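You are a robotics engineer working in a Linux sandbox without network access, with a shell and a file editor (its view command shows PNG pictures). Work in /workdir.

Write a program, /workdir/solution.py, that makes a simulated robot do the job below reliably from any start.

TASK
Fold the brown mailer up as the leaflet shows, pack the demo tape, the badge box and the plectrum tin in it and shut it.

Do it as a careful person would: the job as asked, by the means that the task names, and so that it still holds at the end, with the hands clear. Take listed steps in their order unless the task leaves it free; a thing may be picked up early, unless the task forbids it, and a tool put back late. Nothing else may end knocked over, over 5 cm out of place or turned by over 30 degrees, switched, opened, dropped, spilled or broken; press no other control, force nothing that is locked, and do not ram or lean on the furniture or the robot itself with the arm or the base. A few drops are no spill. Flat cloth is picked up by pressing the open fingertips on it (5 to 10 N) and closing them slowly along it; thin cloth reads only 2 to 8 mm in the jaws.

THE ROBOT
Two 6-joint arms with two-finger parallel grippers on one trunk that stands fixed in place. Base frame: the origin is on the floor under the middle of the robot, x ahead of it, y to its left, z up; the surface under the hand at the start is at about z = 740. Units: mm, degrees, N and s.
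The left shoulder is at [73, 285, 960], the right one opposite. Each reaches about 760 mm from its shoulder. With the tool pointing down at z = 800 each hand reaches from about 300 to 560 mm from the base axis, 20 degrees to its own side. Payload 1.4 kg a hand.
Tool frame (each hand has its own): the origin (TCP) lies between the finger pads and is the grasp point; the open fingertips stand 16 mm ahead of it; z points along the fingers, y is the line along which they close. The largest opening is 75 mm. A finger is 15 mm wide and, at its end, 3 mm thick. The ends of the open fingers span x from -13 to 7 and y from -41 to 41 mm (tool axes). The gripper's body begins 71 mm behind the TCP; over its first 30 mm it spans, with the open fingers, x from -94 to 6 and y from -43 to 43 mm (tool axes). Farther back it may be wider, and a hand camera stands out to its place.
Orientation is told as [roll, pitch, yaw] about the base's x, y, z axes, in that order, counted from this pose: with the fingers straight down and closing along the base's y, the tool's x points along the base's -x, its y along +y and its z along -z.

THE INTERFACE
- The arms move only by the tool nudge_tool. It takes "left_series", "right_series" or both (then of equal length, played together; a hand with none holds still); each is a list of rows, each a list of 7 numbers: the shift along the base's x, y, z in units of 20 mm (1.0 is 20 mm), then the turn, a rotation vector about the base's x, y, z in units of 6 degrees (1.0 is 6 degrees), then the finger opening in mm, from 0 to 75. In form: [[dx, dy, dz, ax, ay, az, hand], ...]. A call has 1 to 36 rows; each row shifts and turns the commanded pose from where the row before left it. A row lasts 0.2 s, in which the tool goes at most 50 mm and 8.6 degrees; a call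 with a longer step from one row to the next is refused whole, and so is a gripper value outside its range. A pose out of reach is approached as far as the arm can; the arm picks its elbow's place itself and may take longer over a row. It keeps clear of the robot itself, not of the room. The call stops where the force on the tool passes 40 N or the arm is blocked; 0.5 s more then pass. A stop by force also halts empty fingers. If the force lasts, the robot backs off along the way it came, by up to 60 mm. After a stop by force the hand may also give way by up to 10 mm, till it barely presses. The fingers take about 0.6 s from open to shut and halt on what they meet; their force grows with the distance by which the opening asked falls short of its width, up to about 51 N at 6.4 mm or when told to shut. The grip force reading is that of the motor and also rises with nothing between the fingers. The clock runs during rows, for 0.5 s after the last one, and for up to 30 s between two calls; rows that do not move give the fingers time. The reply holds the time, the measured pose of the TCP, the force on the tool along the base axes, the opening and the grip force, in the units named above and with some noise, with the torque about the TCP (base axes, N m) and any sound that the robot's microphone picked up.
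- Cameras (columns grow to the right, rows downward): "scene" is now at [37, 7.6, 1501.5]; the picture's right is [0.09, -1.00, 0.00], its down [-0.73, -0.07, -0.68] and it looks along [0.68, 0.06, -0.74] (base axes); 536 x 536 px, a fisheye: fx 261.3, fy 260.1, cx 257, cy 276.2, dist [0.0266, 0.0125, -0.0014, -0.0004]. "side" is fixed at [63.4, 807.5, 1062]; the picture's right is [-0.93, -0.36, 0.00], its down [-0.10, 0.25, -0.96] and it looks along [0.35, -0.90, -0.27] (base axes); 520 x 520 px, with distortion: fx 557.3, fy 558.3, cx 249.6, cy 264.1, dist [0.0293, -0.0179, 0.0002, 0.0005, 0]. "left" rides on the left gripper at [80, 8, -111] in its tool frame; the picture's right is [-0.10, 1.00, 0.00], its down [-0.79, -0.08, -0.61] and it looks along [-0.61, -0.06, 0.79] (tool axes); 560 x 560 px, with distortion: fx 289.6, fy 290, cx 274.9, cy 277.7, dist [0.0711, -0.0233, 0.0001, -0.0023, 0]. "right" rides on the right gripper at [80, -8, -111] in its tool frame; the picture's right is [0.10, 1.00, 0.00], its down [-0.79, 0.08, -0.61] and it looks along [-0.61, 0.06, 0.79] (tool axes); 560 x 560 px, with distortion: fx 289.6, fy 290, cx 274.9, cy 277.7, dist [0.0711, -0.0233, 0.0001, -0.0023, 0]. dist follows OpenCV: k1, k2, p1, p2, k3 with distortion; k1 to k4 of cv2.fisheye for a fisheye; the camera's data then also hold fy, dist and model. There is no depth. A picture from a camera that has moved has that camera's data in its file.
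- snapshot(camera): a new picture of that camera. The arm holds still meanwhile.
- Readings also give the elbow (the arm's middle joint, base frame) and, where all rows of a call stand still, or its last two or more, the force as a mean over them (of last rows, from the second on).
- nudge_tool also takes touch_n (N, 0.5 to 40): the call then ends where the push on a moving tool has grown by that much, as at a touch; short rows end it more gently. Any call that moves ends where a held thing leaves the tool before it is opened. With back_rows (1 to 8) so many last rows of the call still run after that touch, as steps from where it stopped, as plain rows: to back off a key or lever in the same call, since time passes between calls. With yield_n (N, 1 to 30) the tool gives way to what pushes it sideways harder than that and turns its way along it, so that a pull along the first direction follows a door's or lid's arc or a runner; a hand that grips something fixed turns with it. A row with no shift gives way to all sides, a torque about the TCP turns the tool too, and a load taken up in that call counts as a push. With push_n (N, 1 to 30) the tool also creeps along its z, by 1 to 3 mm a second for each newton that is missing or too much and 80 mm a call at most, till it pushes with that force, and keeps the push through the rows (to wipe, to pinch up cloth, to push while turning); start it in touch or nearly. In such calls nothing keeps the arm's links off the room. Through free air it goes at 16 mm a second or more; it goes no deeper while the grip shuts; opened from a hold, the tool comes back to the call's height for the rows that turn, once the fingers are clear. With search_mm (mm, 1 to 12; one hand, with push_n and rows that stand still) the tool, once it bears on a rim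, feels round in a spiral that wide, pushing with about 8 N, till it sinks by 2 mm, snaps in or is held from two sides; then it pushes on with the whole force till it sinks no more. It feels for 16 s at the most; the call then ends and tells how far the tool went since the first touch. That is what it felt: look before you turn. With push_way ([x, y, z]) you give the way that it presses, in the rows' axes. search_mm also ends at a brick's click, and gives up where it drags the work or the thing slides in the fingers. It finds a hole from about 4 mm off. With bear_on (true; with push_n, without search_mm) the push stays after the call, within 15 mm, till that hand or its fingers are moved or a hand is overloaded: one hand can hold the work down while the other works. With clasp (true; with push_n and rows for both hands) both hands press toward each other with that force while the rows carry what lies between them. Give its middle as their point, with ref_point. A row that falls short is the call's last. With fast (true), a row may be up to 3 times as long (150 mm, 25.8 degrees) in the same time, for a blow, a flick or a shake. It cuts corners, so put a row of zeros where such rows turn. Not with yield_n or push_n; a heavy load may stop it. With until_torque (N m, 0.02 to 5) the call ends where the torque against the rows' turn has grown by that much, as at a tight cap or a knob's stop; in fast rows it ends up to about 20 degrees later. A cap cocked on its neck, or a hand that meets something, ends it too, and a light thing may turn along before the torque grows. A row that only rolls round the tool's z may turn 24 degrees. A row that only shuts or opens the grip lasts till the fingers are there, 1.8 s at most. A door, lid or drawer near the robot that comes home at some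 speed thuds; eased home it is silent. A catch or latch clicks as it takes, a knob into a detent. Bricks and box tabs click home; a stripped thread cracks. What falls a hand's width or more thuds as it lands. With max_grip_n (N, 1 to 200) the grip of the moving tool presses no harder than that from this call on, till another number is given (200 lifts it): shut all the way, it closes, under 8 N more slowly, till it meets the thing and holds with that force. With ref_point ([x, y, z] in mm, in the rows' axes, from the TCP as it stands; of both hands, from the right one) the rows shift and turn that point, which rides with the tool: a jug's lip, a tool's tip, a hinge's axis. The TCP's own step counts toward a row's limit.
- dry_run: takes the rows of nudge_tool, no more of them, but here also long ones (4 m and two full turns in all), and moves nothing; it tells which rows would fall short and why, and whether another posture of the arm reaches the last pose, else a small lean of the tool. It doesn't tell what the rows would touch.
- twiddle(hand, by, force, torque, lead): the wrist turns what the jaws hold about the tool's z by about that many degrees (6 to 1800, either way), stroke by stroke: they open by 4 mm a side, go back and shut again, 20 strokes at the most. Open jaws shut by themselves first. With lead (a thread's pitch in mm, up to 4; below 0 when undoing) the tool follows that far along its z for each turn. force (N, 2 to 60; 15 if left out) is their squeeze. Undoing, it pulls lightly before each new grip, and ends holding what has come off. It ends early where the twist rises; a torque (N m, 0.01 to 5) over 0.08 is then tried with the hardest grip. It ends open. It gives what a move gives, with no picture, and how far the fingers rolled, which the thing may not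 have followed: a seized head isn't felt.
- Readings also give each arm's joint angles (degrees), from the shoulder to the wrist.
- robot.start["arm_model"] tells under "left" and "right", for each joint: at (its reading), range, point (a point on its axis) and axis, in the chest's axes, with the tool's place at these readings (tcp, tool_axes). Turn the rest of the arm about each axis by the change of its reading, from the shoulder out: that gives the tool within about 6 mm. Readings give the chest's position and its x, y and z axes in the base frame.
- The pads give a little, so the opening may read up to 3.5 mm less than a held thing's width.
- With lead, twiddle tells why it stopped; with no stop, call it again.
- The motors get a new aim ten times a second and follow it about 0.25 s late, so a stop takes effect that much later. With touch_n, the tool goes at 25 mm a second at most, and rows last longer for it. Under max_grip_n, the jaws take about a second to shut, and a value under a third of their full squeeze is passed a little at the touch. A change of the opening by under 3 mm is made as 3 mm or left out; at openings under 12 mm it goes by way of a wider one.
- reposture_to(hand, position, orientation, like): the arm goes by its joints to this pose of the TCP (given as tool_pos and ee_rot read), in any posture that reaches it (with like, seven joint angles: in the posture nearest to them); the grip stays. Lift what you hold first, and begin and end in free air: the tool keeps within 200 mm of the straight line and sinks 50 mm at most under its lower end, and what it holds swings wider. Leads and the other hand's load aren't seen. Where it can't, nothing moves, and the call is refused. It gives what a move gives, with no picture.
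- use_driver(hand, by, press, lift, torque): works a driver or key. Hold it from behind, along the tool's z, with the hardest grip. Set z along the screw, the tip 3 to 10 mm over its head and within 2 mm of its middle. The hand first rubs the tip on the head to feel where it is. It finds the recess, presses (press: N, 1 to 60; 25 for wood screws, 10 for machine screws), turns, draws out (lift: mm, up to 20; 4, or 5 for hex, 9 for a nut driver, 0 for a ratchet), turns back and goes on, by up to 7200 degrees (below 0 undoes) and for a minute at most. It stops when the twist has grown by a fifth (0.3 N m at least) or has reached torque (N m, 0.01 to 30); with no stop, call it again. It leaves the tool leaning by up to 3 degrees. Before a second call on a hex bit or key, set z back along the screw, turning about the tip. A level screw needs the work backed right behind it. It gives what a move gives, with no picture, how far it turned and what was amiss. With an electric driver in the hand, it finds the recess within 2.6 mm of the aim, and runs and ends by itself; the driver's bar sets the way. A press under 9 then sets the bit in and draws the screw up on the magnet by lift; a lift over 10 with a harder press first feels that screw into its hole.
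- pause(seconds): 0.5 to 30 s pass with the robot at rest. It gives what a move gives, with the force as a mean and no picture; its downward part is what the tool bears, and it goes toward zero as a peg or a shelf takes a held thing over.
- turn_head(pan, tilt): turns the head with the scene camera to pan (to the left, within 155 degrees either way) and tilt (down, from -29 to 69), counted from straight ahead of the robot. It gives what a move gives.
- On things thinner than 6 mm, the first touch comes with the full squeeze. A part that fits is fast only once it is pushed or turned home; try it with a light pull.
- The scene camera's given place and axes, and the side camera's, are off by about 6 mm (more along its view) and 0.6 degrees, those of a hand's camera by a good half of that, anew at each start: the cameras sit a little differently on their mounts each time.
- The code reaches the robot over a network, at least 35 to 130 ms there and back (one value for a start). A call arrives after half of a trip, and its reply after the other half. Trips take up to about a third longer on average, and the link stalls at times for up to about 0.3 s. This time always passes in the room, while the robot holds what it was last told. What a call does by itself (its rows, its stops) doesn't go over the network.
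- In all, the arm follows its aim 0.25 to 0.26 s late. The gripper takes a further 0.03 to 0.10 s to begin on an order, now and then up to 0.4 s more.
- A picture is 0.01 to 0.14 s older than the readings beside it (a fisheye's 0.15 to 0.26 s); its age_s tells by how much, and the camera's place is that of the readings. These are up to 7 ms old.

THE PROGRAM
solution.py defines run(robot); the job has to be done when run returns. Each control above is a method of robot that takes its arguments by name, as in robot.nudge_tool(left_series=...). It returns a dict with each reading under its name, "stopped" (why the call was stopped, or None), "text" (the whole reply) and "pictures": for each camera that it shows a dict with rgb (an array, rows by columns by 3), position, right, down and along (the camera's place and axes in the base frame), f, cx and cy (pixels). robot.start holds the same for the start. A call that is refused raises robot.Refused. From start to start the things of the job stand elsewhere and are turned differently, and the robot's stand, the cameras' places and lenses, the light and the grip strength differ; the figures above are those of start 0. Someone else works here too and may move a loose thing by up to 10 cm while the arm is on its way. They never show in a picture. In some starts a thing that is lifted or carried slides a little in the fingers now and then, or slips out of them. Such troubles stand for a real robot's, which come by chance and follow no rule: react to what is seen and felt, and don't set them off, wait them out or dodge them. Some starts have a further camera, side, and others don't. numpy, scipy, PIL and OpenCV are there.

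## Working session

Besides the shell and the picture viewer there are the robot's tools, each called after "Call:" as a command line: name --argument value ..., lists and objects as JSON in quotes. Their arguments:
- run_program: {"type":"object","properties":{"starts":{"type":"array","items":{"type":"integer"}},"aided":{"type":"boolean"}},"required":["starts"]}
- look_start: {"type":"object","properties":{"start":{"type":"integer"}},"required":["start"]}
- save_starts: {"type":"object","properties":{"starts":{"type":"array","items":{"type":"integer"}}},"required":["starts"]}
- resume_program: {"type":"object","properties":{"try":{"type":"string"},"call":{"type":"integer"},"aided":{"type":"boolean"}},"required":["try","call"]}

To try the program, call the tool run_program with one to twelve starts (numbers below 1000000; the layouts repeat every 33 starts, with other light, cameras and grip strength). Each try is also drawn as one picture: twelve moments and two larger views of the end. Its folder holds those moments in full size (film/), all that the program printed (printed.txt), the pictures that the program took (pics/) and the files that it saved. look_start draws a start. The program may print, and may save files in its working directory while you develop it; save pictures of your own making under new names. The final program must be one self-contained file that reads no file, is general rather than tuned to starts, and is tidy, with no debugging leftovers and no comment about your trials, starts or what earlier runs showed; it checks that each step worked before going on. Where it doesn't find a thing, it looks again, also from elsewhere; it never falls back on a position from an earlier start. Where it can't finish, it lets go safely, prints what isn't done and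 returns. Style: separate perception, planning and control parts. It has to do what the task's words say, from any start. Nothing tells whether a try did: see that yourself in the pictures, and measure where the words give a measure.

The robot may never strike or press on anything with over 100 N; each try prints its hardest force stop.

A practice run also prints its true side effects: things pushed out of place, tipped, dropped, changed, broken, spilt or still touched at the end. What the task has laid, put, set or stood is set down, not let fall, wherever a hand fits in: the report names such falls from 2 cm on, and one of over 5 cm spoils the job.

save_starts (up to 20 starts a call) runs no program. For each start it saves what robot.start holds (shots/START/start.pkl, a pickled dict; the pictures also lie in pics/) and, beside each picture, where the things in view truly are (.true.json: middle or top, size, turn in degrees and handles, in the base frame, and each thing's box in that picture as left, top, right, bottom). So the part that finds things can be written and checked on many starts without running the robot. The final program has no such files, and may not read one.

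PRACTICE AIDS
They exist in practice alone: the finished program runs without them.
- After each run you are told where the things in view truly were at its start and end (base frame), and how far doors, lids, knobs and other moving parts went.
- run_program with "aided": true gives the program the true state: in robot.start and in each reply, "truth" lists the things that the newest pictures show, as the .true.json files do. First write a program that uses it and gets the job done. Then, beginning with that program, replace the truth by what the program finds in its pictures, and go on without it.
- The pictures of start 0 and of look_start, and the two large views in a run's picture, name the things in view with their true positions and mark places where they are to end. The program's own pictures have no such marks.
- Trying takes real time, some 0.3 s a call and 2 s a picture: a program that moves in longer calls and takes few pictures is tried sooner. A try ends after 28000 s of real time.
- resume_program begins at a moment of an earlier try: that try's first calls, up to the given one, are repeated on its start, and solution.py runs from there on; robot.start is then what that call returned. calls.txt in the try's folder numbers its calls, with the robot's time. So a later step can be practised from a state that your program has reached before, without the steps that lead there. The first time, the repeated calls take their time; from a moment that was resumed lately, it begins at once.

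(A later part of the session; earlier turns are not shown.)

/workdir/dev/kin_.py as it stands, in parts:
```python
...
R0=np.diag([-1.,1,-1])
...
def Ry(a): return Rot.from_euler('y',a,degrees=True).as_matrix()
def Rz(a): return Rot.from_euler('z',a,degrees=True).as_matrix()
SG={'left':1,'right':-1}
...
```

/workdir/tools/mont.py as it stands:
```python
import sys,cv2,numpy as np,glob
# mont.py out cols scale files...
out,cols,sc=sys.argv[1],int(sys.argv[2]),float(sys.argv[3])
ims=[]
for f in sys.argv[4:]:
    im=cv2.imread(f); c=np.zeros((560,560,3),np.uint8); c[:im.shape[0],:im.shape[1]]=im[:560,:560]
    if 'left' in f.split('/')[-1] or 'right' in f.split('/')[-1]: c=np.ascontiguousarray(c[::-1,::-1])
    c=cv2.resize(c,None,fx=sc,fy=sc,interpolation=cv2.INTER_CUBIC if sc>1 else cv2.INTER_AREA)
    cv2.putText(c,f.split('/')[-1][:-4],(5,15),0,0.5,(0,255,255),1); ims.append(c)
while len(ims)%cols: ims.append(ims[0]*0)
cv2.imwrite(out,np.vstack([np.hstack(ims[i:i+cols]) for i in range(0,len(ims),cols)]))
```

View /workdir/tmp/m.png

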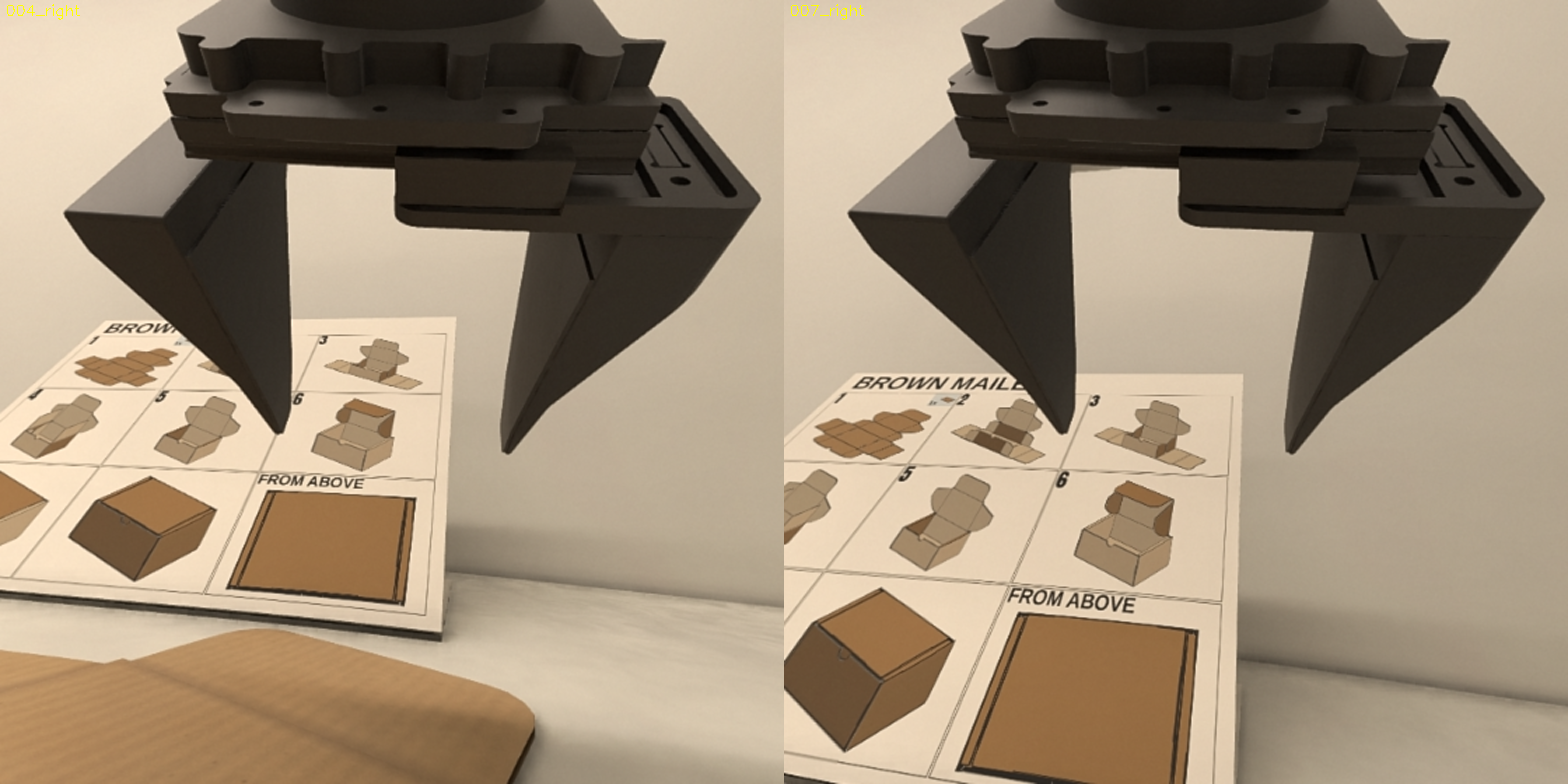

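View /workdir/tmp/m2.png

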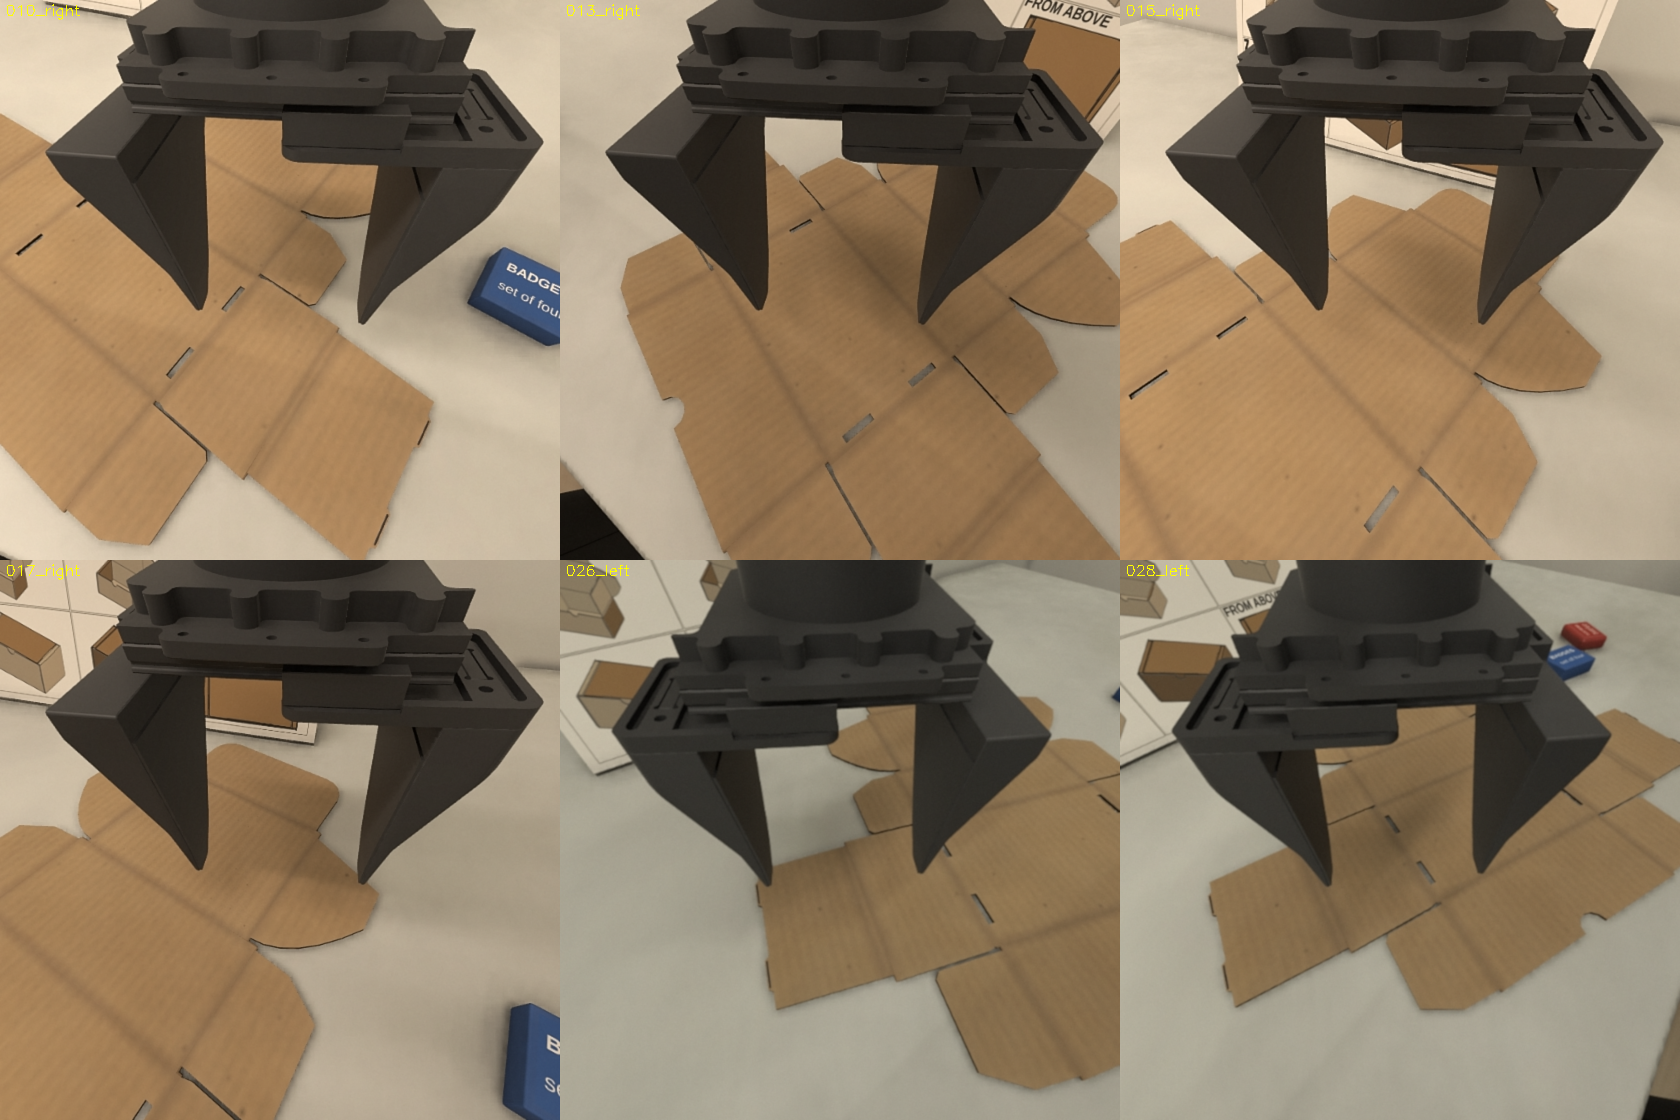

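View /workdir/tmp/m3.png

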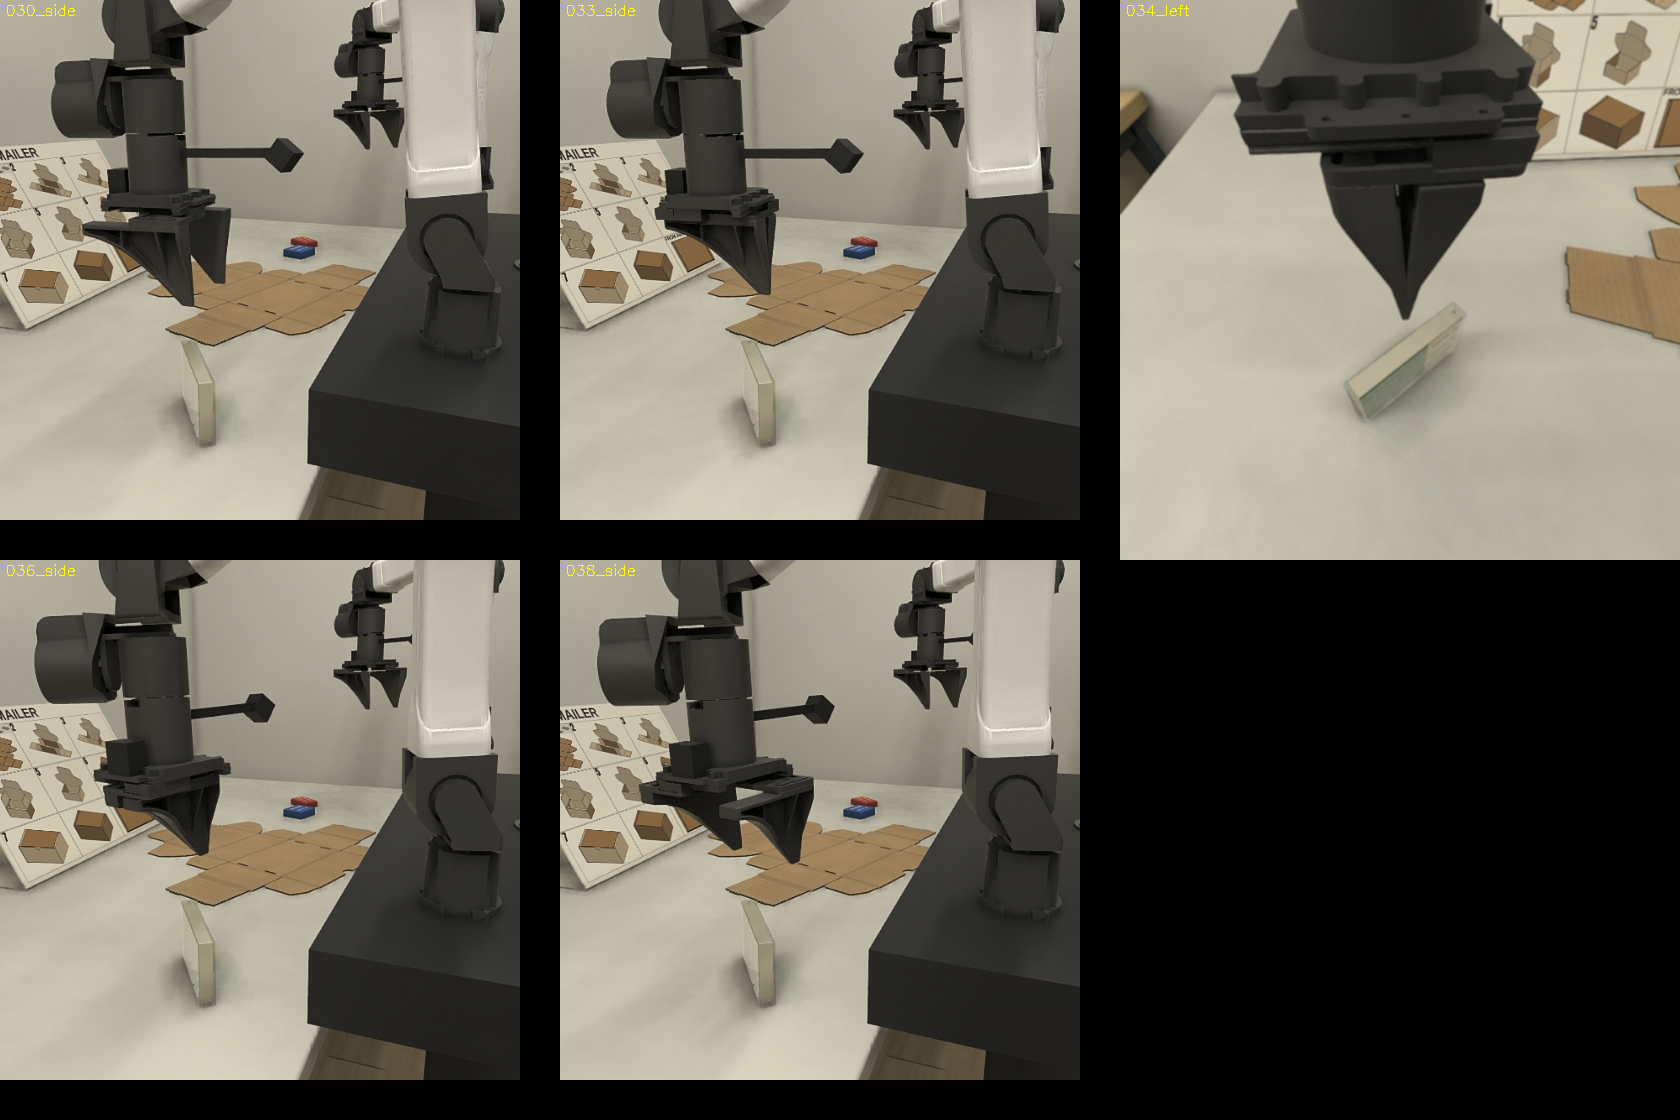

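```bash
cd /workdir; cat > dev/cam.py <<'E'
import cv2
class Cam:
    def __init__(s,pic):
        s.rgb=pic['rgb']; s.p=np.array(pic['position'],float)
        M=np.array([pic['right'],pic['down'],pic['along']],float).T
        u,_,v=np.linalg.svd(M); s.R=u@v
        s.f=np.array([pic['f'],pic.get('fy',pic['f'])]); s.c=np.array([pic['cx'],pic['cy']])
        s.d=np.array(pic.get('dist',np.zeros(5)),float); s.fish=pic.get('model')=='fisheye'
    def project(s,P):
        X=(np.asarray(P,float)-s.p)@s.R
        z=X[...,2]
        if s.fish:
            r=np.hypot(X[...,0],X[...,1])+1e-9; t=np.arctan2(r,z); t2=t*t; k=s.d
            m=t*(1+t2*(k[0]+t2*(k[1]+t2*(k[2]+t2*k[3]))))/r
            uv=X[...,:2]*m[...,None]
        else:
            zz=np.maximum(z,1e-3); x=X[...,0]/zz; y=X[...,1]/zz; r2=x*x+y*y; k=s.d
            bad=(r2>2.6)|(z<1); r2=np.minimum(r2,2.6)
            m=1+r2*(k[0]+r2*(k[1]+r2*k[4]))
            uv=np.stack([x*m+2*k[2]*x*y+k[3]*(r2+2*x*x),y*m+k[2]*(r2+2*y*y)+2*k[3]*x*y],-1)
            uv[bad]=-9
        return uv*s.f+s.c
    def ray(s,uv):
        uv=np.asarray(uv,float).reshape(-1,1,2); K=np.array([[s.f[0],0,s.c[0]],[0,s.f[1],s.c[1]],[0,0,1]])
        n=(cv2.fisheye.undistortPoints(uv,K,s.d[:4]) if s.fish else cv2.undistortPoints(uv,K,s.d)).reshape(-1,2)
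        d=np.c_[n,np.ones(len(n))]@s.R.T
        return d/np.linalg.norm(d,axis=1)[:,None]
    def onplane(s,uv,z):
        d=s.ray(uv); return s.p+d*((z-s.p[2])/d[:,2])[:,None]
    def sample(s,P,img=None):
        uv=s.project(P).astype(np.float32)
        return cv2.remap(s.rgb if img is None else img,uv[...,0],uv[...,1],cv2.INTER_CUBIC)
E
cat > tools/common.py <<'E'
import pickle,json,sys,glob
exec(open('/workdir/dev/kin_.py').read()); exec(open('/workdir/dev/cam.py').read())
np.set_printoptions(precision=2,suppress=True,linewidth=200)
def loadpic(f):
    d=json.load(open(f[:-4]+'.json')); d['rgb']=cv2.imread(f)[:,:,::-1].copy(); return d
def truth(s):
    T={}
    for c in ['scene','left','right','side']:
        try:
            for t in json.load(open(f'/workdir/shots/{s}/pics/000_{c}.true.json'))['things']: T[t['name']]=t
        except FileNotFoundError: pass
    return T
def save(f,im): cv2.imwrite(f,np.ascontiguousarray(im[:,:,::-1]) if im.ndim==3 else im)
E
cat > tmp/a.py <<'E'
exec(open('tools/common.py').read())
P='runs/004_start0/pics/'
k=2
X,Y=np.meshgrid(np.arange(-270,270,1/k),np.arange(330,-150,-1/k))
W=np.stack([X,Y,0*X],-1)@Rz(-109).T+[351,-104,742.5]
c=Cam(loadpic('runs/003_start0/pics/010_scene.png')); im=c.sample(W)
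for x in range(-250,251,50): cv2.line(im,((x+270)*k,0),((x+270)*k,2000),(0,0,255),1)
for y in range(-150,330,50): cv2.line(im,(0,(330-y)*k),(2000,(330-y)*k),(0,0,255),1)
save('tmp/m.png',im)
im=cv2.imread(P+'007_right.png')[::-1,::-1]
cv2.imwrite('tmp/m2.png',cv2.resize(im[265:345,10:200],None,fx=6,fy=6,interpolation=cv2.INTER_CUBIC))
E
python3 tmp/a.py
```

```text
(no output)
```

View /workdir/tmp/m.png

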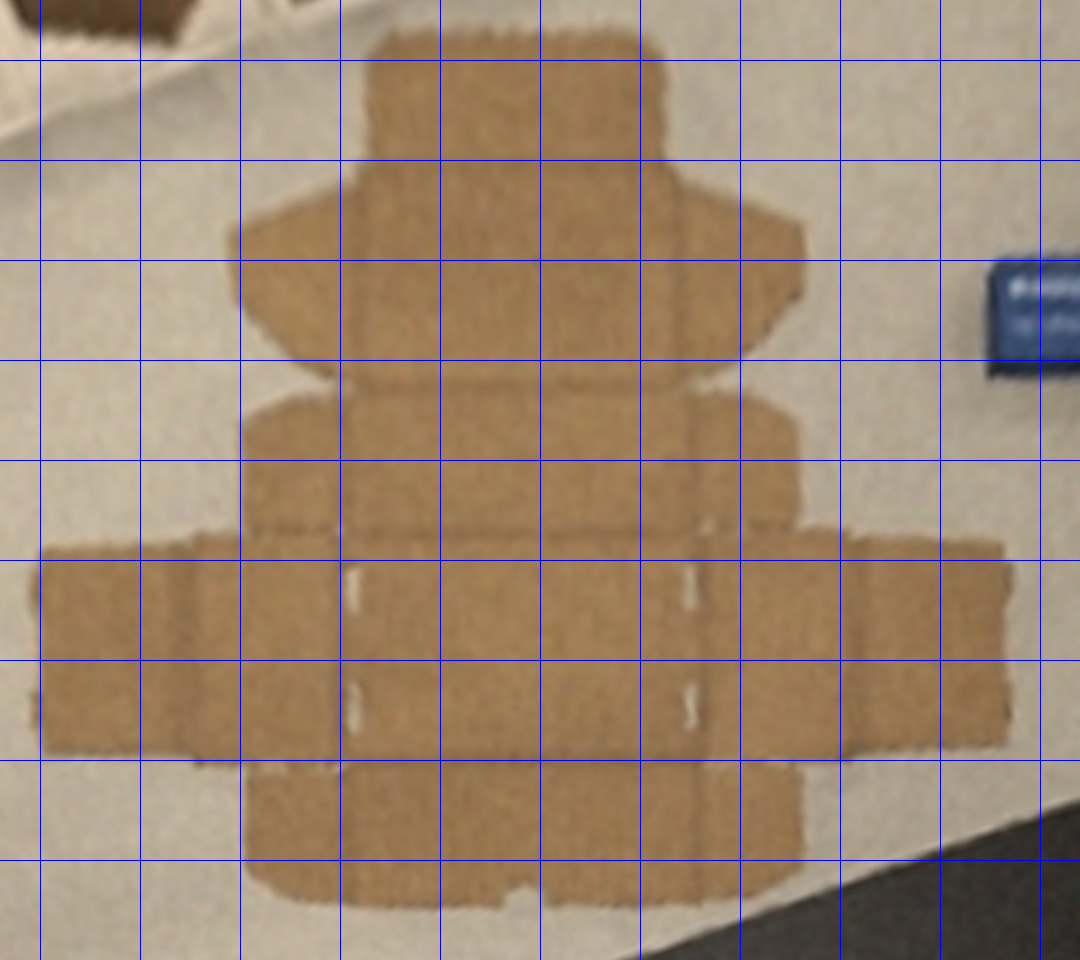

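View /workdir/tmp/m2.png

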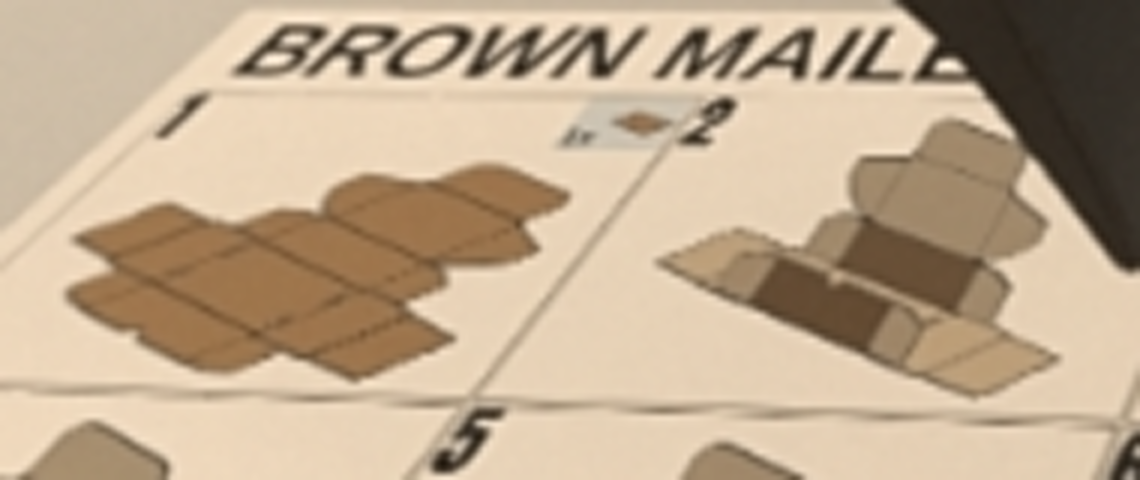

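```bash
cd /workdir; cat > tmp/a.py <<'E'
exec(open('tools/common.py').read())
from scipy.optimize import least_squares
half=[(0,-120),(6,-122),(9,-129.5),(87.5,-129.5),(112,-128),(128,-122),(139,-112),(139,-59),(90,-59),(90,-56.5),(164,-56.5),(164,-53),(242,-52),(242,52),(164,53),(164,56.5),(90,56.5),(90,59),(139,59),(139,112),(128,122),(112,128),(87.5,129.5),(80,130),(100,135),(120,148),(135,163),(144,180),(144,210),(80,234),(75,239),(75,290),(70,299),(60,304),(0,304)]
poly=np.array(half+[(-x,y) for x,y in half[::-1]][1:-1],float)
pts=[];nrm=[]
for a,b in zip(poly,np.roll(poly,-1,0)):
    L=np.linalg.norm(b-a)
    if L<12: continue
    for t in np.arange(4,L-3,4):
        p=a+(b-a)*t/L
        if 85<abs(p[0])<142 and 54<abs(p[1])<61: continue
        pts.append(p); d=(b-a)/L; nrm.append([d[1],-d[0]])
pts=np.array(pts);nrm=np.array(nrm)
def fit(c,B,o):
    im=cv2.GaussianBlur(c.rgb.astype(np.float32),(0,0),0.6)
    br=(im[...,0]-im[...,2])/(im.sum(-1)+60); lum=im.mean(-1)
    p0,Rr=c.p.copy(),c.R.copy()
    x=np.zeros(6)
    def setp(x): c.p=p0+x[:3]; c.R=Rot.from_rotvec(x[3:]/57.3).as_matrix()@Rr
    W=lambda q: np.concatenate([q,np.zeros(q.shape[:-1]+(1,))],-1)@B.T+o
    for rng in [25,20,12,6,3,3]:
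        t=np.linspace(-rng,rng,41)
        Q=W(pts[:,None]+nrm[:,None]*t[None,:,None])
        v=c.sample(Q,br); l=c.sample(Q,lum); uv=c.project(Q)
        g=v[:,:-4]-v[:,4:]; k=g.argmax(1); i=np.arange(len(k))
        ok=(g.max(1)>0.02)&(uv.min((1,2))>2)&(uv.max((1,2))<558)&(l[i,k]>90)&(l[i,np.minimum(k+10,40)]>100)
        e=uv[i,k+2][ok]
        def res(x):
            setp(x); q=((c.onplane(e,o[2])-o)@B)[:,:2]
            return np.r_[((q-pts[ok])*nrm[ok]).sum(1),x[:3]/10,x[3:]/5]
        r=least_squares(res,x,loss='soft_l1',f_scale=max(rng/10,.5)); x=r.x; setp(x)
    print(x,ok.sum(),np.median(abs(r.fun)))
    return c
P='runs/004_start0/pics/'
k=4
X,Y=np.meshgrid(np.arange(-10,260,1/k),np.arange(315,-140,-1/k))
B=Rz(-109);o=np.array([351,-104,742.7])
acc=[];cams=[]
for f in ['010_right','013_right','015_right','017_right','026_left','028_left']:
    c=fit(Cam(loadpic(P+f+'.png')),B,o); cams.append(c)
    for sg in (1,-1):
        W=np.stack([X*sg,Y,0*X],-1)@B.T+o
        im=c.sample(W).astype(np.float32); d=np.linalg.norm(W-c.p,axis=-1)
        m=(cv2.erode((cv2.blur(im.mean(-1),(21,21))>85).astype(np.uint8),np.ones((25,25)))>0)
        acc.append((im,m/(d/200)**14))
im=sum(a*w[...,None] for a,w in acc)/(sum(w for a,w in acc)[...,None]+1e-12)
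im=np.clip((im-110)*1.8+130,0,255).astype(np.uint8)
for x in range(0,251,10):
  for y in range(-140,320,10): cv2.circle(im,((x+10)*k,(315-y)*k),2 if x%50==0 and y%50==0 else 1,(0,0,255) if x%50 or y%50 else (255,0,0),-1)
for p in half: cv2.circle(im,(int((p[0]+10)*k),int((315-p[1])*k)),3,(0,255,0),1)
save('tmp/m.png',im[:1000]);save('tmp/m2.png',im[860:])
E
python3 tmp/a.py
```

```text
[ 0.9   3.89 -3.79 -1.86 -0.8  -2.09] 127 0.4317038129972559
[ 1.32  2.41 -6.36 -1.67 -1.02 -2.04] 140 0.350698089217218
[ 1.55  4.39 -5.77 -1.56 -0.42 -2.17] 96 0.5313458749938198
[11.59  2.78  0.71 -0.79  2.26 -2.02] 74 0.5406335454880085
[ 3.2   7.56  4.63 -0.11  1.36  3.1 ] 54 0.4699100553023915
[4.33 1.21 7.54 2.31 1.71 3.14] 112 0.27176668873809934
```

View /workdir/tmp/m.png

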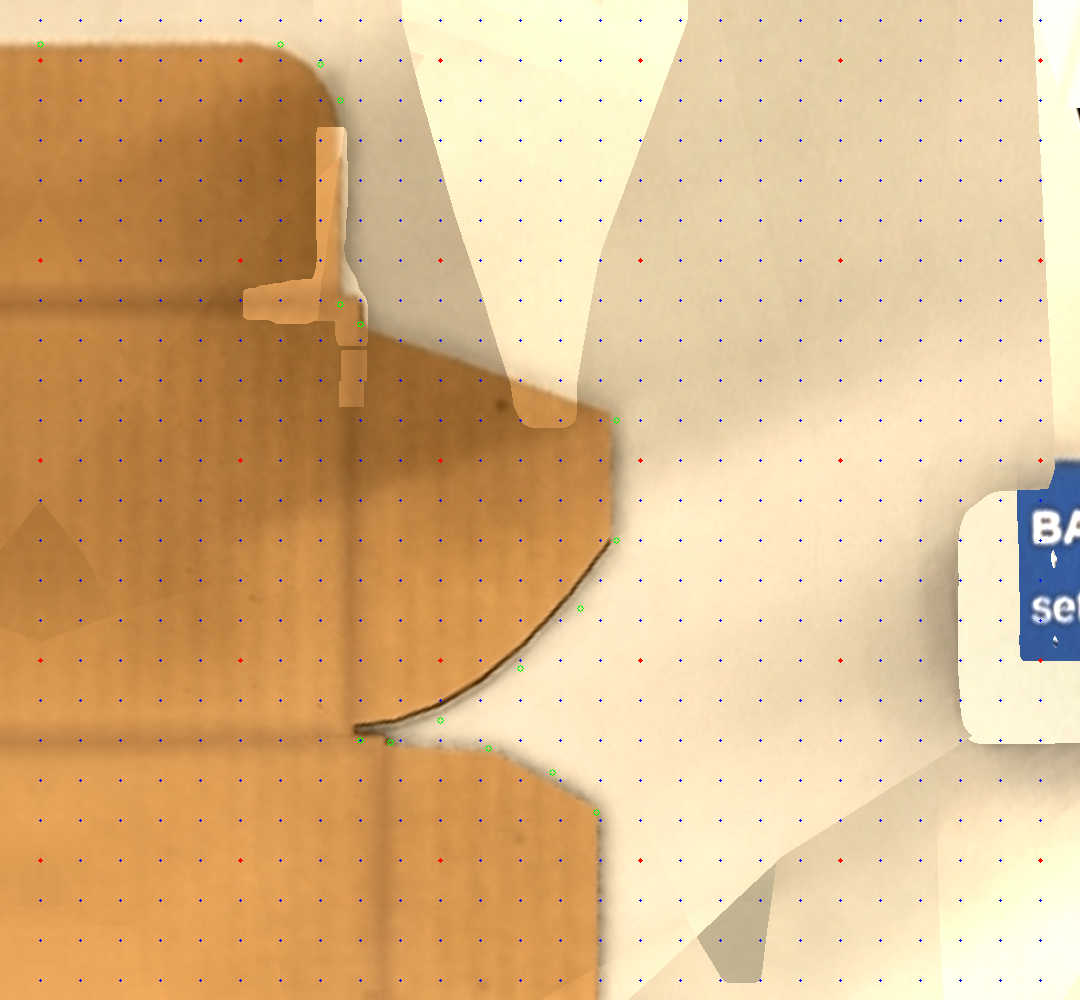

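View /workdir/tmp/m2.png

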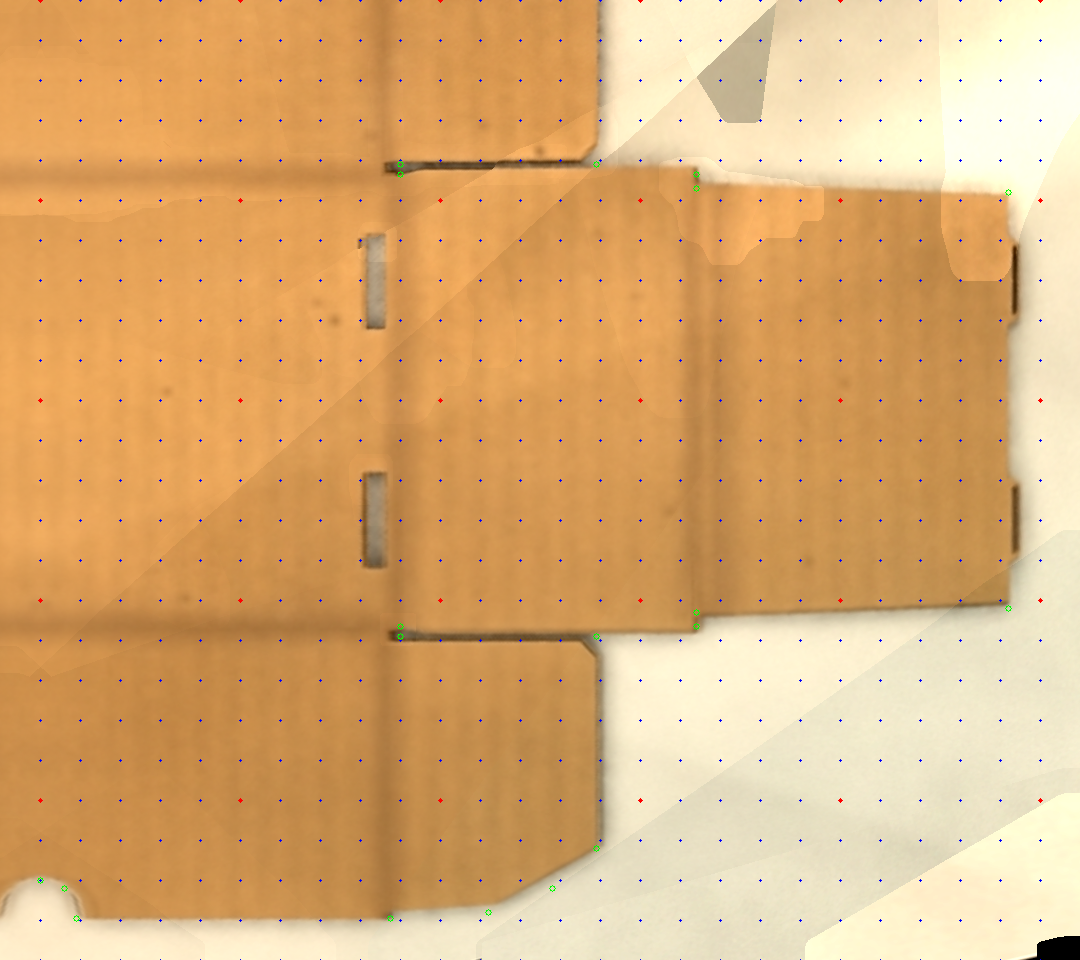

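```bash
cd /workdir; cat > dev/base.py <<'E'
import pickle
np.set_printoptions(precision=1,suppress=True,linewidth=200)
def pose(r,h):
    return np.array(r[h+'_tool_pos']), Rot.from_euler('xyz',r[h+'_ee_rot'],degrees=True).as_matrix()@R0
class Bot:
    def __init__(s,robot):
        s.robot=robot; s.r=robot.start; s.w={h:s.r[h+'_width'] for h in SG}; s.n=0; s.log=[]
        s.cmd={h:s.pose(h) for h in SG}; s.T={}; s.note(s.r)
    def note(s,r):
        for t in r.get('truth',[]): s.T[t['name'].replace('brown mailer ','')]=t
    def pose(s,h): return pose(s.r,h)
    def path(s,verbose=True,step=30,ang=7,hold=0,**kw):
        rows={}
        for h in SG:
            if h in kw:
                way=kw.pop(h); p0,Rr=s.cmd[h]; out=[]
                for wp in way:
                    p,R=np.array(wp[0],float),wp[1]
                    if len(wp)>2: s.w[h]=wp[2]
                    rv=np.degrees(Rot.from_matrix(R@Rr.T).as_rotvec()); d=p-p0
                    n=int(max(np.linalg.norm(d)/step,np.linalg.norm(rv)/ang))+1
                    out+=[[*(d/20/n),*(rv/6/n),s.w[h]]]*n
                    p0,Rr=p,R
                rows[h]=out; s.cmd[h]=(p0,Rr)
        n=max(map(len,rows.values()))+hold
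        for h in rows: rows[h]+=[[0]*6+[s.w[h]]]*(n-len(rows[h]))
        for i in range(0,n,36):
            s.r=s.robot.nudge_tool(**{h+'_series':[[float(x) for x in r] for r in rows[h][i:i+36]] for h in rows},**kw); s.n+=1
            if s.r['stopped']: break
        if verbose:
            for h in rows:
                p,R=s.pose(h)
                print(s.n,h[0],p,'F',s.r[h+'_force'],'w',s.r[h+'_width'],'err',(p-s.cmd[h][0]),np.degrees(Rot.from_matrix(R@s.cmd[h][1].T).as_rotvec()),s.r['stopped'] or '',[l for l in s.r['text'].split('\n') if ':' not in l or 'reach' in l or 'sound' in l or 'heard' in l] or '')
        if s.r['stopped']:
            for h in rows: s.cmd[h]=s.pose(h)
        return s.r
    def snap(s,cam):
        r=s.robot.snapshot(camera=cam); s.n+=1; s.last=r; s.note(r)
        s.log.append((s.r,r))
        print('  ',s.n,cam,{''.join(w[0] for w in t['name'][13:].split()):t['now'] for t in r.get('truth',[]) if abs(t.get('now',0))>0.5},[(t['centre'],t['yaw'],t['tilt']) for t in r.get('truth',[]) if t['name']=='brown mailer'])
        return r
    def save(s,name='log.pkl'):
        pickle.dump(s.log,open(name,'wb'))
def aim(h,p,tilt=0,roll=0):
    a=np.degrees(np.arctan2(p[1]-300*SG[h],p[0]-60))
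    return (p,Rz(a)@Ry(-tilt)@R0@Rz(roll))
E
cat > dev/e1.py <<'E'
def run(robot):
    b=Bot(robot)
    m=b.T['brown mailer']; B=Rz(m['yaw']); o=np.array([*m['centre'][:2],740.])
    W=lambda x,y,z: o+B@[x,y,z]
    RL=aim('left',W(-50,0,0),25)[1]
    def at(p,R): return (p-R@[0,0,16],R)
    RR=Rz(m['yaw']+90+20)@Ry(-35)@R0
    b.path(left=[(*at(W(-40,30,60),RL),0)],right=[(*at(W(50,-150,60),RR),0)])
    b.path(left=[at(W(-40,30,15),RL)],right=[at(W(50,-150,15),RR)])
    b.snap('right')
    for z in [5,0,-5,-10]:
        b.path(left=[at(W(-40,30,z),RL)],right=[at(W(50,-150,z),RR)],hold=3)
    b.path(left=[b.cmd['left']],right=[b.cmd['right']],hold=3)
    b.path(right=[at(W(50,-150,-5),RR)],hold=3)
    b.snap('right')
    for y in [-135,-128,-122]:
        b.path(right=[at(W(50,y,-3),RR)],hold=3,step=3)
    b.snap('right')
    for a in [5,10,20,30]:
        a=np.radians(a)
        b.path(right=[at(W(50,-56.5-65*np.cos(a),65*np.sin(a)),RR)],hold=2,step=3)
        b.snap('right')
    b.snap('side')
    b.save()
E
cat > mk.sh <<'E'
cd /workdir; cat dev/kin_.py dev/cam.py dev/base.py "$@" > solution.py
E
sh mk.sh dev/e1.py
```

```text
(no output)
```

Call:
run_program --starts '[24]' --aided true

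```text
start 24: the program ran to its end; ended at 23 s after 23 calls; force stops 0; side effects: none; picture: runs/005_start24/film.png
truly, at the start (base frame, mm): brown mailer middle [375.0, -11.0, 741.0], turned -93.0 degrees; demo tape middle [527.0, 198.0, 775.0], turned -108.0 degrees; brown mailer inside top [379.0, -11.0, 743.0], turned -93.0 degrees; badge box middle [365.0, -383.0, 749.0], turned 19.0 degrees; plectrum tin middle [608.0, -230.0, 748.0], turned 92.0 degrees; brown mailer left front ear middle [290.0, 107.0, 741.0], turned to -0.0 degrees (shut 90.0, open 0.0); brown mailer left outer wall middle [382.0, 116.0, 741.0], turned to -0.0 degrees (shut 90.0, open 0.0); brown mailer right inner wall middle [363.0, -217.0, 741.0], turned to 0.0 degrees (shut 90.0, open 0.0); brown mailer left wall top middle [385.0, 156.0, 741.0], turned to 0.0 degrees (shut 90.0, open 0.0); brown mailer front wall middle [282.0, -5.0, 741.0], turned to -0.0 degrees (shut 90.0, open 0.0); brown mailer right wall top middle [365.0, -178.0, 741.0], turned to 0.0 degrees (shut 90.0, open 0.0); brown mailer left inner wall middle [387.0, 195.0, 741.0], turned to 0.0 degrees (shut 90.0, open 0.0); brown mailer left back ear middle [473.0, 96.0, 741.0], turned to 0.0 degrees (shut 90.0, open 0.0); brown mailer right outer wall middle [368.0, -138.0, 741.0], turned to -0.0 degrees (shut 90.0, open 0.0); brown mailer back wall middle [468.0, -16.0, 741.0], turned to -0.0 degrees (shut 90.0, open 0.0); brown mailer right back ear middle [460.0, -129.0, 741.0], turned to 0.0 degrees (shut 90.0, open 0.0)
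truly, at the end (base frame, mm): brown mailer middle [375.0, -11.0, 741.0], turned -93.0 degrees; demo tape middle [527.0, 198.0, 775.0], turned -108.0 degrees; brown mailer inside top [379.0, -11.0, 743.0], turned -93.0 degrees; badge box middle [365.0, -383.0, 749.0], turned 19.0 degrees; plectrum tin middle [608.0, -230.0, 748.0], turned 92.0 degrees; brown mailer back wall middle [468.0, -16.0, 741.0], turned to -0.0 degrees (shut 90.0, open 0.0); brown mailer left outer wall middle [382.0, 116.0, 741.0], turned to -0.0 degrees (shut 90.0, open 0.0); brown mailer left back ear middle [473.0, 96.0, 741.0], turned to 0.0 degrees (shut 90.0, open 0.0); brown mailer left wall top middle [385.0, 156.0, 741.0], turned to 0.0 degrees (shut 90.0, open 0.0); brown mailer right front ear middle [277.0, -118.0, 741.0], turned to -0.0 degrees (shut 90.0, open 0.0); brown mailer front wall middle [282.0, -5.0, 741.0], turned to -0.0 degrees (shut 90.0, open 0.0); brown mailer left front ear middle [290.0, 107.0, 741.0], turned to -0.0 degrees (shut 90.0, open 0.0); brown mailer left inner wall middle [387.0, 195.0, 741.0], turned to 0.0 degrees (shut 90.0, open 0.0); brown mailer lid middle [559.0, -22.0, 741.0], turned to -0.0 degrees (shut 90.0, open 0.0); brown mailer left lid wing middle [565.0, 85.0, 741.0], turned to 0.0 degrees (shut 90.0, open 0.0); brown mailer right outer wall middle [368.0, -138.0, 741.0], turned to -0.0 degrees (shut 90.0, open 0.0)
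truly, parts that move: brown mailer left front ear turns from 90 (shut) to 0 (open) degrees: -0 at the start, -0 to -0 on the way, -0 at the end; brown mailer left outer wall turns from 90 (shut) to 0 (open) degrees: -0 at the start, -0 to -0 on the way, -0 at the end; brown mailer right inner wall turns from 90 (shut) to 0 (open) degrees: 0 at the start, 0 to 0 on the way, 0 at the end; brown mailer left wall top turns from 90 (shut) to 0 (open) degrees: 0 at the start, 0 to 0 on the way, 0 at the end; brown mailer front wall turns from 90 (shut) to 0 (open) degrees: -0 at the start, -0 to -0 on the way, -0 at the end; brown mailer right wall top turns from 90 (shut) to 0 (open) degrees: 0 at the start, 0 to 0 on the way, 0 at the end; brown mailer left inner wall turns from 90 (shut) to 0 (open) degrees: 0 at the start, 0 to 0 on the way, 0 at the end; brown mailer left back ear turns from 90 (shut) to 0 (open) degrees: 0 at the start, 0 to 0 on the way, 0 at the end
by 5.0 mm and 0.0 degrees)"]
5 r [224.4 -67.7 824.2] F [-0.2, -1.1, 0.7] w 0.0 err [ 10.6 -11.9  71.1] [ 0.4  2.  -0.6]  ["right hand out of reach, approached as far as the arm can: row 1 (row 1: the arm would meet the robot's body; short by 5.0 mm and 0.0 degrees)"]
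6 l [404.7  30.8 777.7] F [0.1, -0.5, 1.4] w 0.0 err [ 2.9 -0.9 28.2] [-0.3 -0.5  0.6]  ["right hand out of reach, approached as far as the arm can: row 1 (row 1: the arm would meet the robot's body; short by 5.0 mm and 0.0 degrees)"]
6 r [224.3 -67.8 824.1] F [0.2, -0.1, 0.0] w 0.0 err [ 10.5 -12.   76. ] [ 0.4  2.  -0.6]  ["right hand out of reach, approached as far as the arm can: row 1 (row 1: the arm would meet the robot's body; short by 5.0 mm and 0.0 degrees)"]
7 l [404.7  30.8 772.4] F [1.4, 0.4, 0.6] w 0.0 err [ 2.9 -0.9 27.9] [-0.3 -0.5  0.6]  ["right hand out of reach, approached as far as the arm can: row 1 (row 1: the arm would meet the robot's body; short by 5.0 mm and 0.0 degrees)"]
7 r [224.3 -67.8 824.1] F [0.1, 0.0, 0.8] w 0.0 err [ 10.5 -12.   81. ] [ 0.4  2.  -0.6]  ["right hand out of reach, approached as far as the arm can: row 1 (row 1: the arm would meet the robot's body; short by 5.0 mm and 0.0 degrees)"]
8 l [404.6  30.8 772.3] F [0.5, -0.5, 0.9] w 0.0 err [ 2.8 -0.9 27.8] [-0.2 -0.4  0.5]  
8 r [224.2 -67.9 824. ] F [0.4, -0.5, 0.6] w 0.0 err [ 10.4 -12.1  80.9] [ 0.4  2.  -0.6]  
9 r [223.  -70.3 823.2] F [0.1, 0.7, -0.3] w 0.0 err [  9.2 -14.5  75.1] [-0.3  2.3 -0.6]  
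   10 right {} [([375.0, -11.0, 741.0], -93.0, 0)]
11 r [234.7 -74.2 825.6] F [-1.3, 0.2, -0.3] w 0.0 err [  5.9 -17.7  75.5] [-0.7  2.  -1. ]  
12 r [241.6 -74.2 826. ] F [-0.6, -0.9, 0.0] w 0.0 err [  5.8 -17.3  75.9] [-0.6  2.  -0.9]  
13 r [248.  -74.5 826.9] F [-0.6, -1.0, -0.5] w 0.0 err [  6.2 -17.3  76.8] [-0.6  1.9 -0.9]  
   14 right {} [([375.0, -11.0, 741.0], -93.0, 0)]
15 r [248.8 -74.  831. ] F [-0.5, -0.2, -0.8] w 0.0 err [  6.3 -16.7  72.2] [-0.8  2.2 -0.9]  
   16 right {} [([375.0, -11.0, 741.0], -93.0, 0)]
17 r [249.7 -72.7 837. ] F [0.0, 0.5, -1.8] w 0.0 err [  6.4 -15.4  72.6] [-0.7  2.1 -0.9]  
   18 right {} [([375.0, -11.0, 741.0], -93.0, 0)]
19 r [252.2 -73.7 847.4] F [0.1, -0.6, -0.9] w 0.0 err [  6.  -16.2  72.1] [-0.7  2.1 -1. ]  
   20 right {} [([375.0, -11.0, 741.0], -93.0, 0)]
21 r [257.4 -73.  857.8] F [-0.6, 0.1, -1.2] w 0.0 err [  6.4 -15.3  72.2] [-0.7  2.1 -0.9]  
   22 right {} [([375.0, -11.0, 741.0], -93.0, 0)]
   23 side {} [([375.0, -11.0, 741.0], -93.0, 0)]
```

```bash
cd /workdir; cat > last.sh <<'E'
ls -d /workdir/runs/* | sort | tail -${1:-1} | head -1
E
R=$(sh last.sh); cut -c1-250 $R/printed.txt | head -12; python3 tools/mont.py tmp/m.png 4 0.75 $(ls $R/pics/*png | grep -v 000_)
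```

```text
1 l [404.8  31.  820.7] F [0.2, -0.1, 0.7] w 0.0 err [ 3.  -0.7  6.2] [-0.4 -0.7  0.7]  ["right hand out of reach, approached as far as the arm can: row 11 (row 11: the arm would meet the robot's body; short by 17.0 mm and 2.0 degrees)"]
1 r [224.6 -67.6 824.3] F [0.5, 0.1, 0.8] w 0.0 err [ 10.8 -11.8  11.2] [ 0.4  2.  -0.6]  ["right hand out of reach, approached as far as the arm can: row 11 (row 11: the arm would meet the robot's body; short by 17.0 mm and 2.0 degrees)"]
2 l [404.3  31.  797.4] F [0.2, -0.4, 1.5] w 0.0 err [ 2.5 -0.7 27.9] [-0.2 -0.4  0.6]  ["right hand out of reach, approached as far as the arm can: row 1 (row 1: the arm would meet the robot's body; short by 23.0 mm and 0.0 degrees)"]
2 r [224.5 -67.6 824.3] F [-0.5, 0.7, 1.2] w 0.0 err [ 10.7 -11.8  56.2] [ 0.4  2.  -0.6]  ["right hand out of reach, approached as far as the arm can: row 1 (row 1: the arm would meet the robot's body; short by 23.0 mm and 0.0 degrees)"]
   3 right {} [([375.0, -11.0, 741.0], -93.0, 0)]
4 l [403.8  31.2 787.2] F [0.1, -0.1, 1.2] w 0.0 err [ 2.  -0.5 27.7] [-0.2 -0.4  0.6]  ["right hand out of reach, approached as far as the arm can: row 1 (row 1: the arm would meet the robot's body; short by 10.0 mm and 0.0 degrees)"]
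4 r [224.4 -67.7 824.2] F [0.8, -0.3, 0.5] w 0.0 err [ 10.6 -11.9  66.1] [ 0.4  2.  -0.6]  ["right hand out of reach, approached as far as the arm can: row 1 (row 1: the arm would meet the robot's body; short by 10.0 mm and 0.0 degrees)"]
5 l [404.4  30.5 783.1] F [-0.1, -1.2, 0.8] w 0.0 err [ 2.6 -1.2 28.6] [-0.3 -0.5  0.6]  ["right hand out of reach, approached as far as the arm can: row 1 (row 1: the arm would meet the robot's body; short by 5.0 mm and 0.0 degrees)"]
5 r [224.4 -67.7 824.2] F [-0.2, -1.1, 0.7] w 0.0 err [ 10.6 -11.9  71.1] [ 0.4  2.  -0.6]  ["right hand out of reach, approached as far as the arm can: row 1 (row 1: the arm would meet the robot's body; short by 5.0 mm and 0.0 degrees)"]
6 l [404.7  30.8 777.7] F [0.1, -0.5, 1.4] w 0.0 err [ 2.9 -0.9 28.2] [-0.3 -0.5  0.6]  ["right hand out of reach, approached as far as the arm can: row 1 (row 1: the arm would meet the robot's body; short by 5.0 mm and 0.0 degrees)"]
6 r [224.3 -67.8 824.1] F [0.2, -0.1, 0.0] w 0.0 err [ 10.5 -12.   76. ] [ 0.4  2.  -0.6]  ["right hand out of reach, approached as far as the arm can: row 1 (row 1: the arm would meet the robot's body; short by 5.0 mm and 0.0 degrees)"]
7 l [404.7  30.8 772.4] F [1.4, 0.4, 0.6] w 0.0 err [ 2.9 -0.9 27.9] [-0.3 -0.5  0.6]  ["right hand out of reach, approached as far as the arm can: row 1 (row 1: the arm would meet the robot's body; short by 5.0 mm and 0.0 degrees)"]
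```

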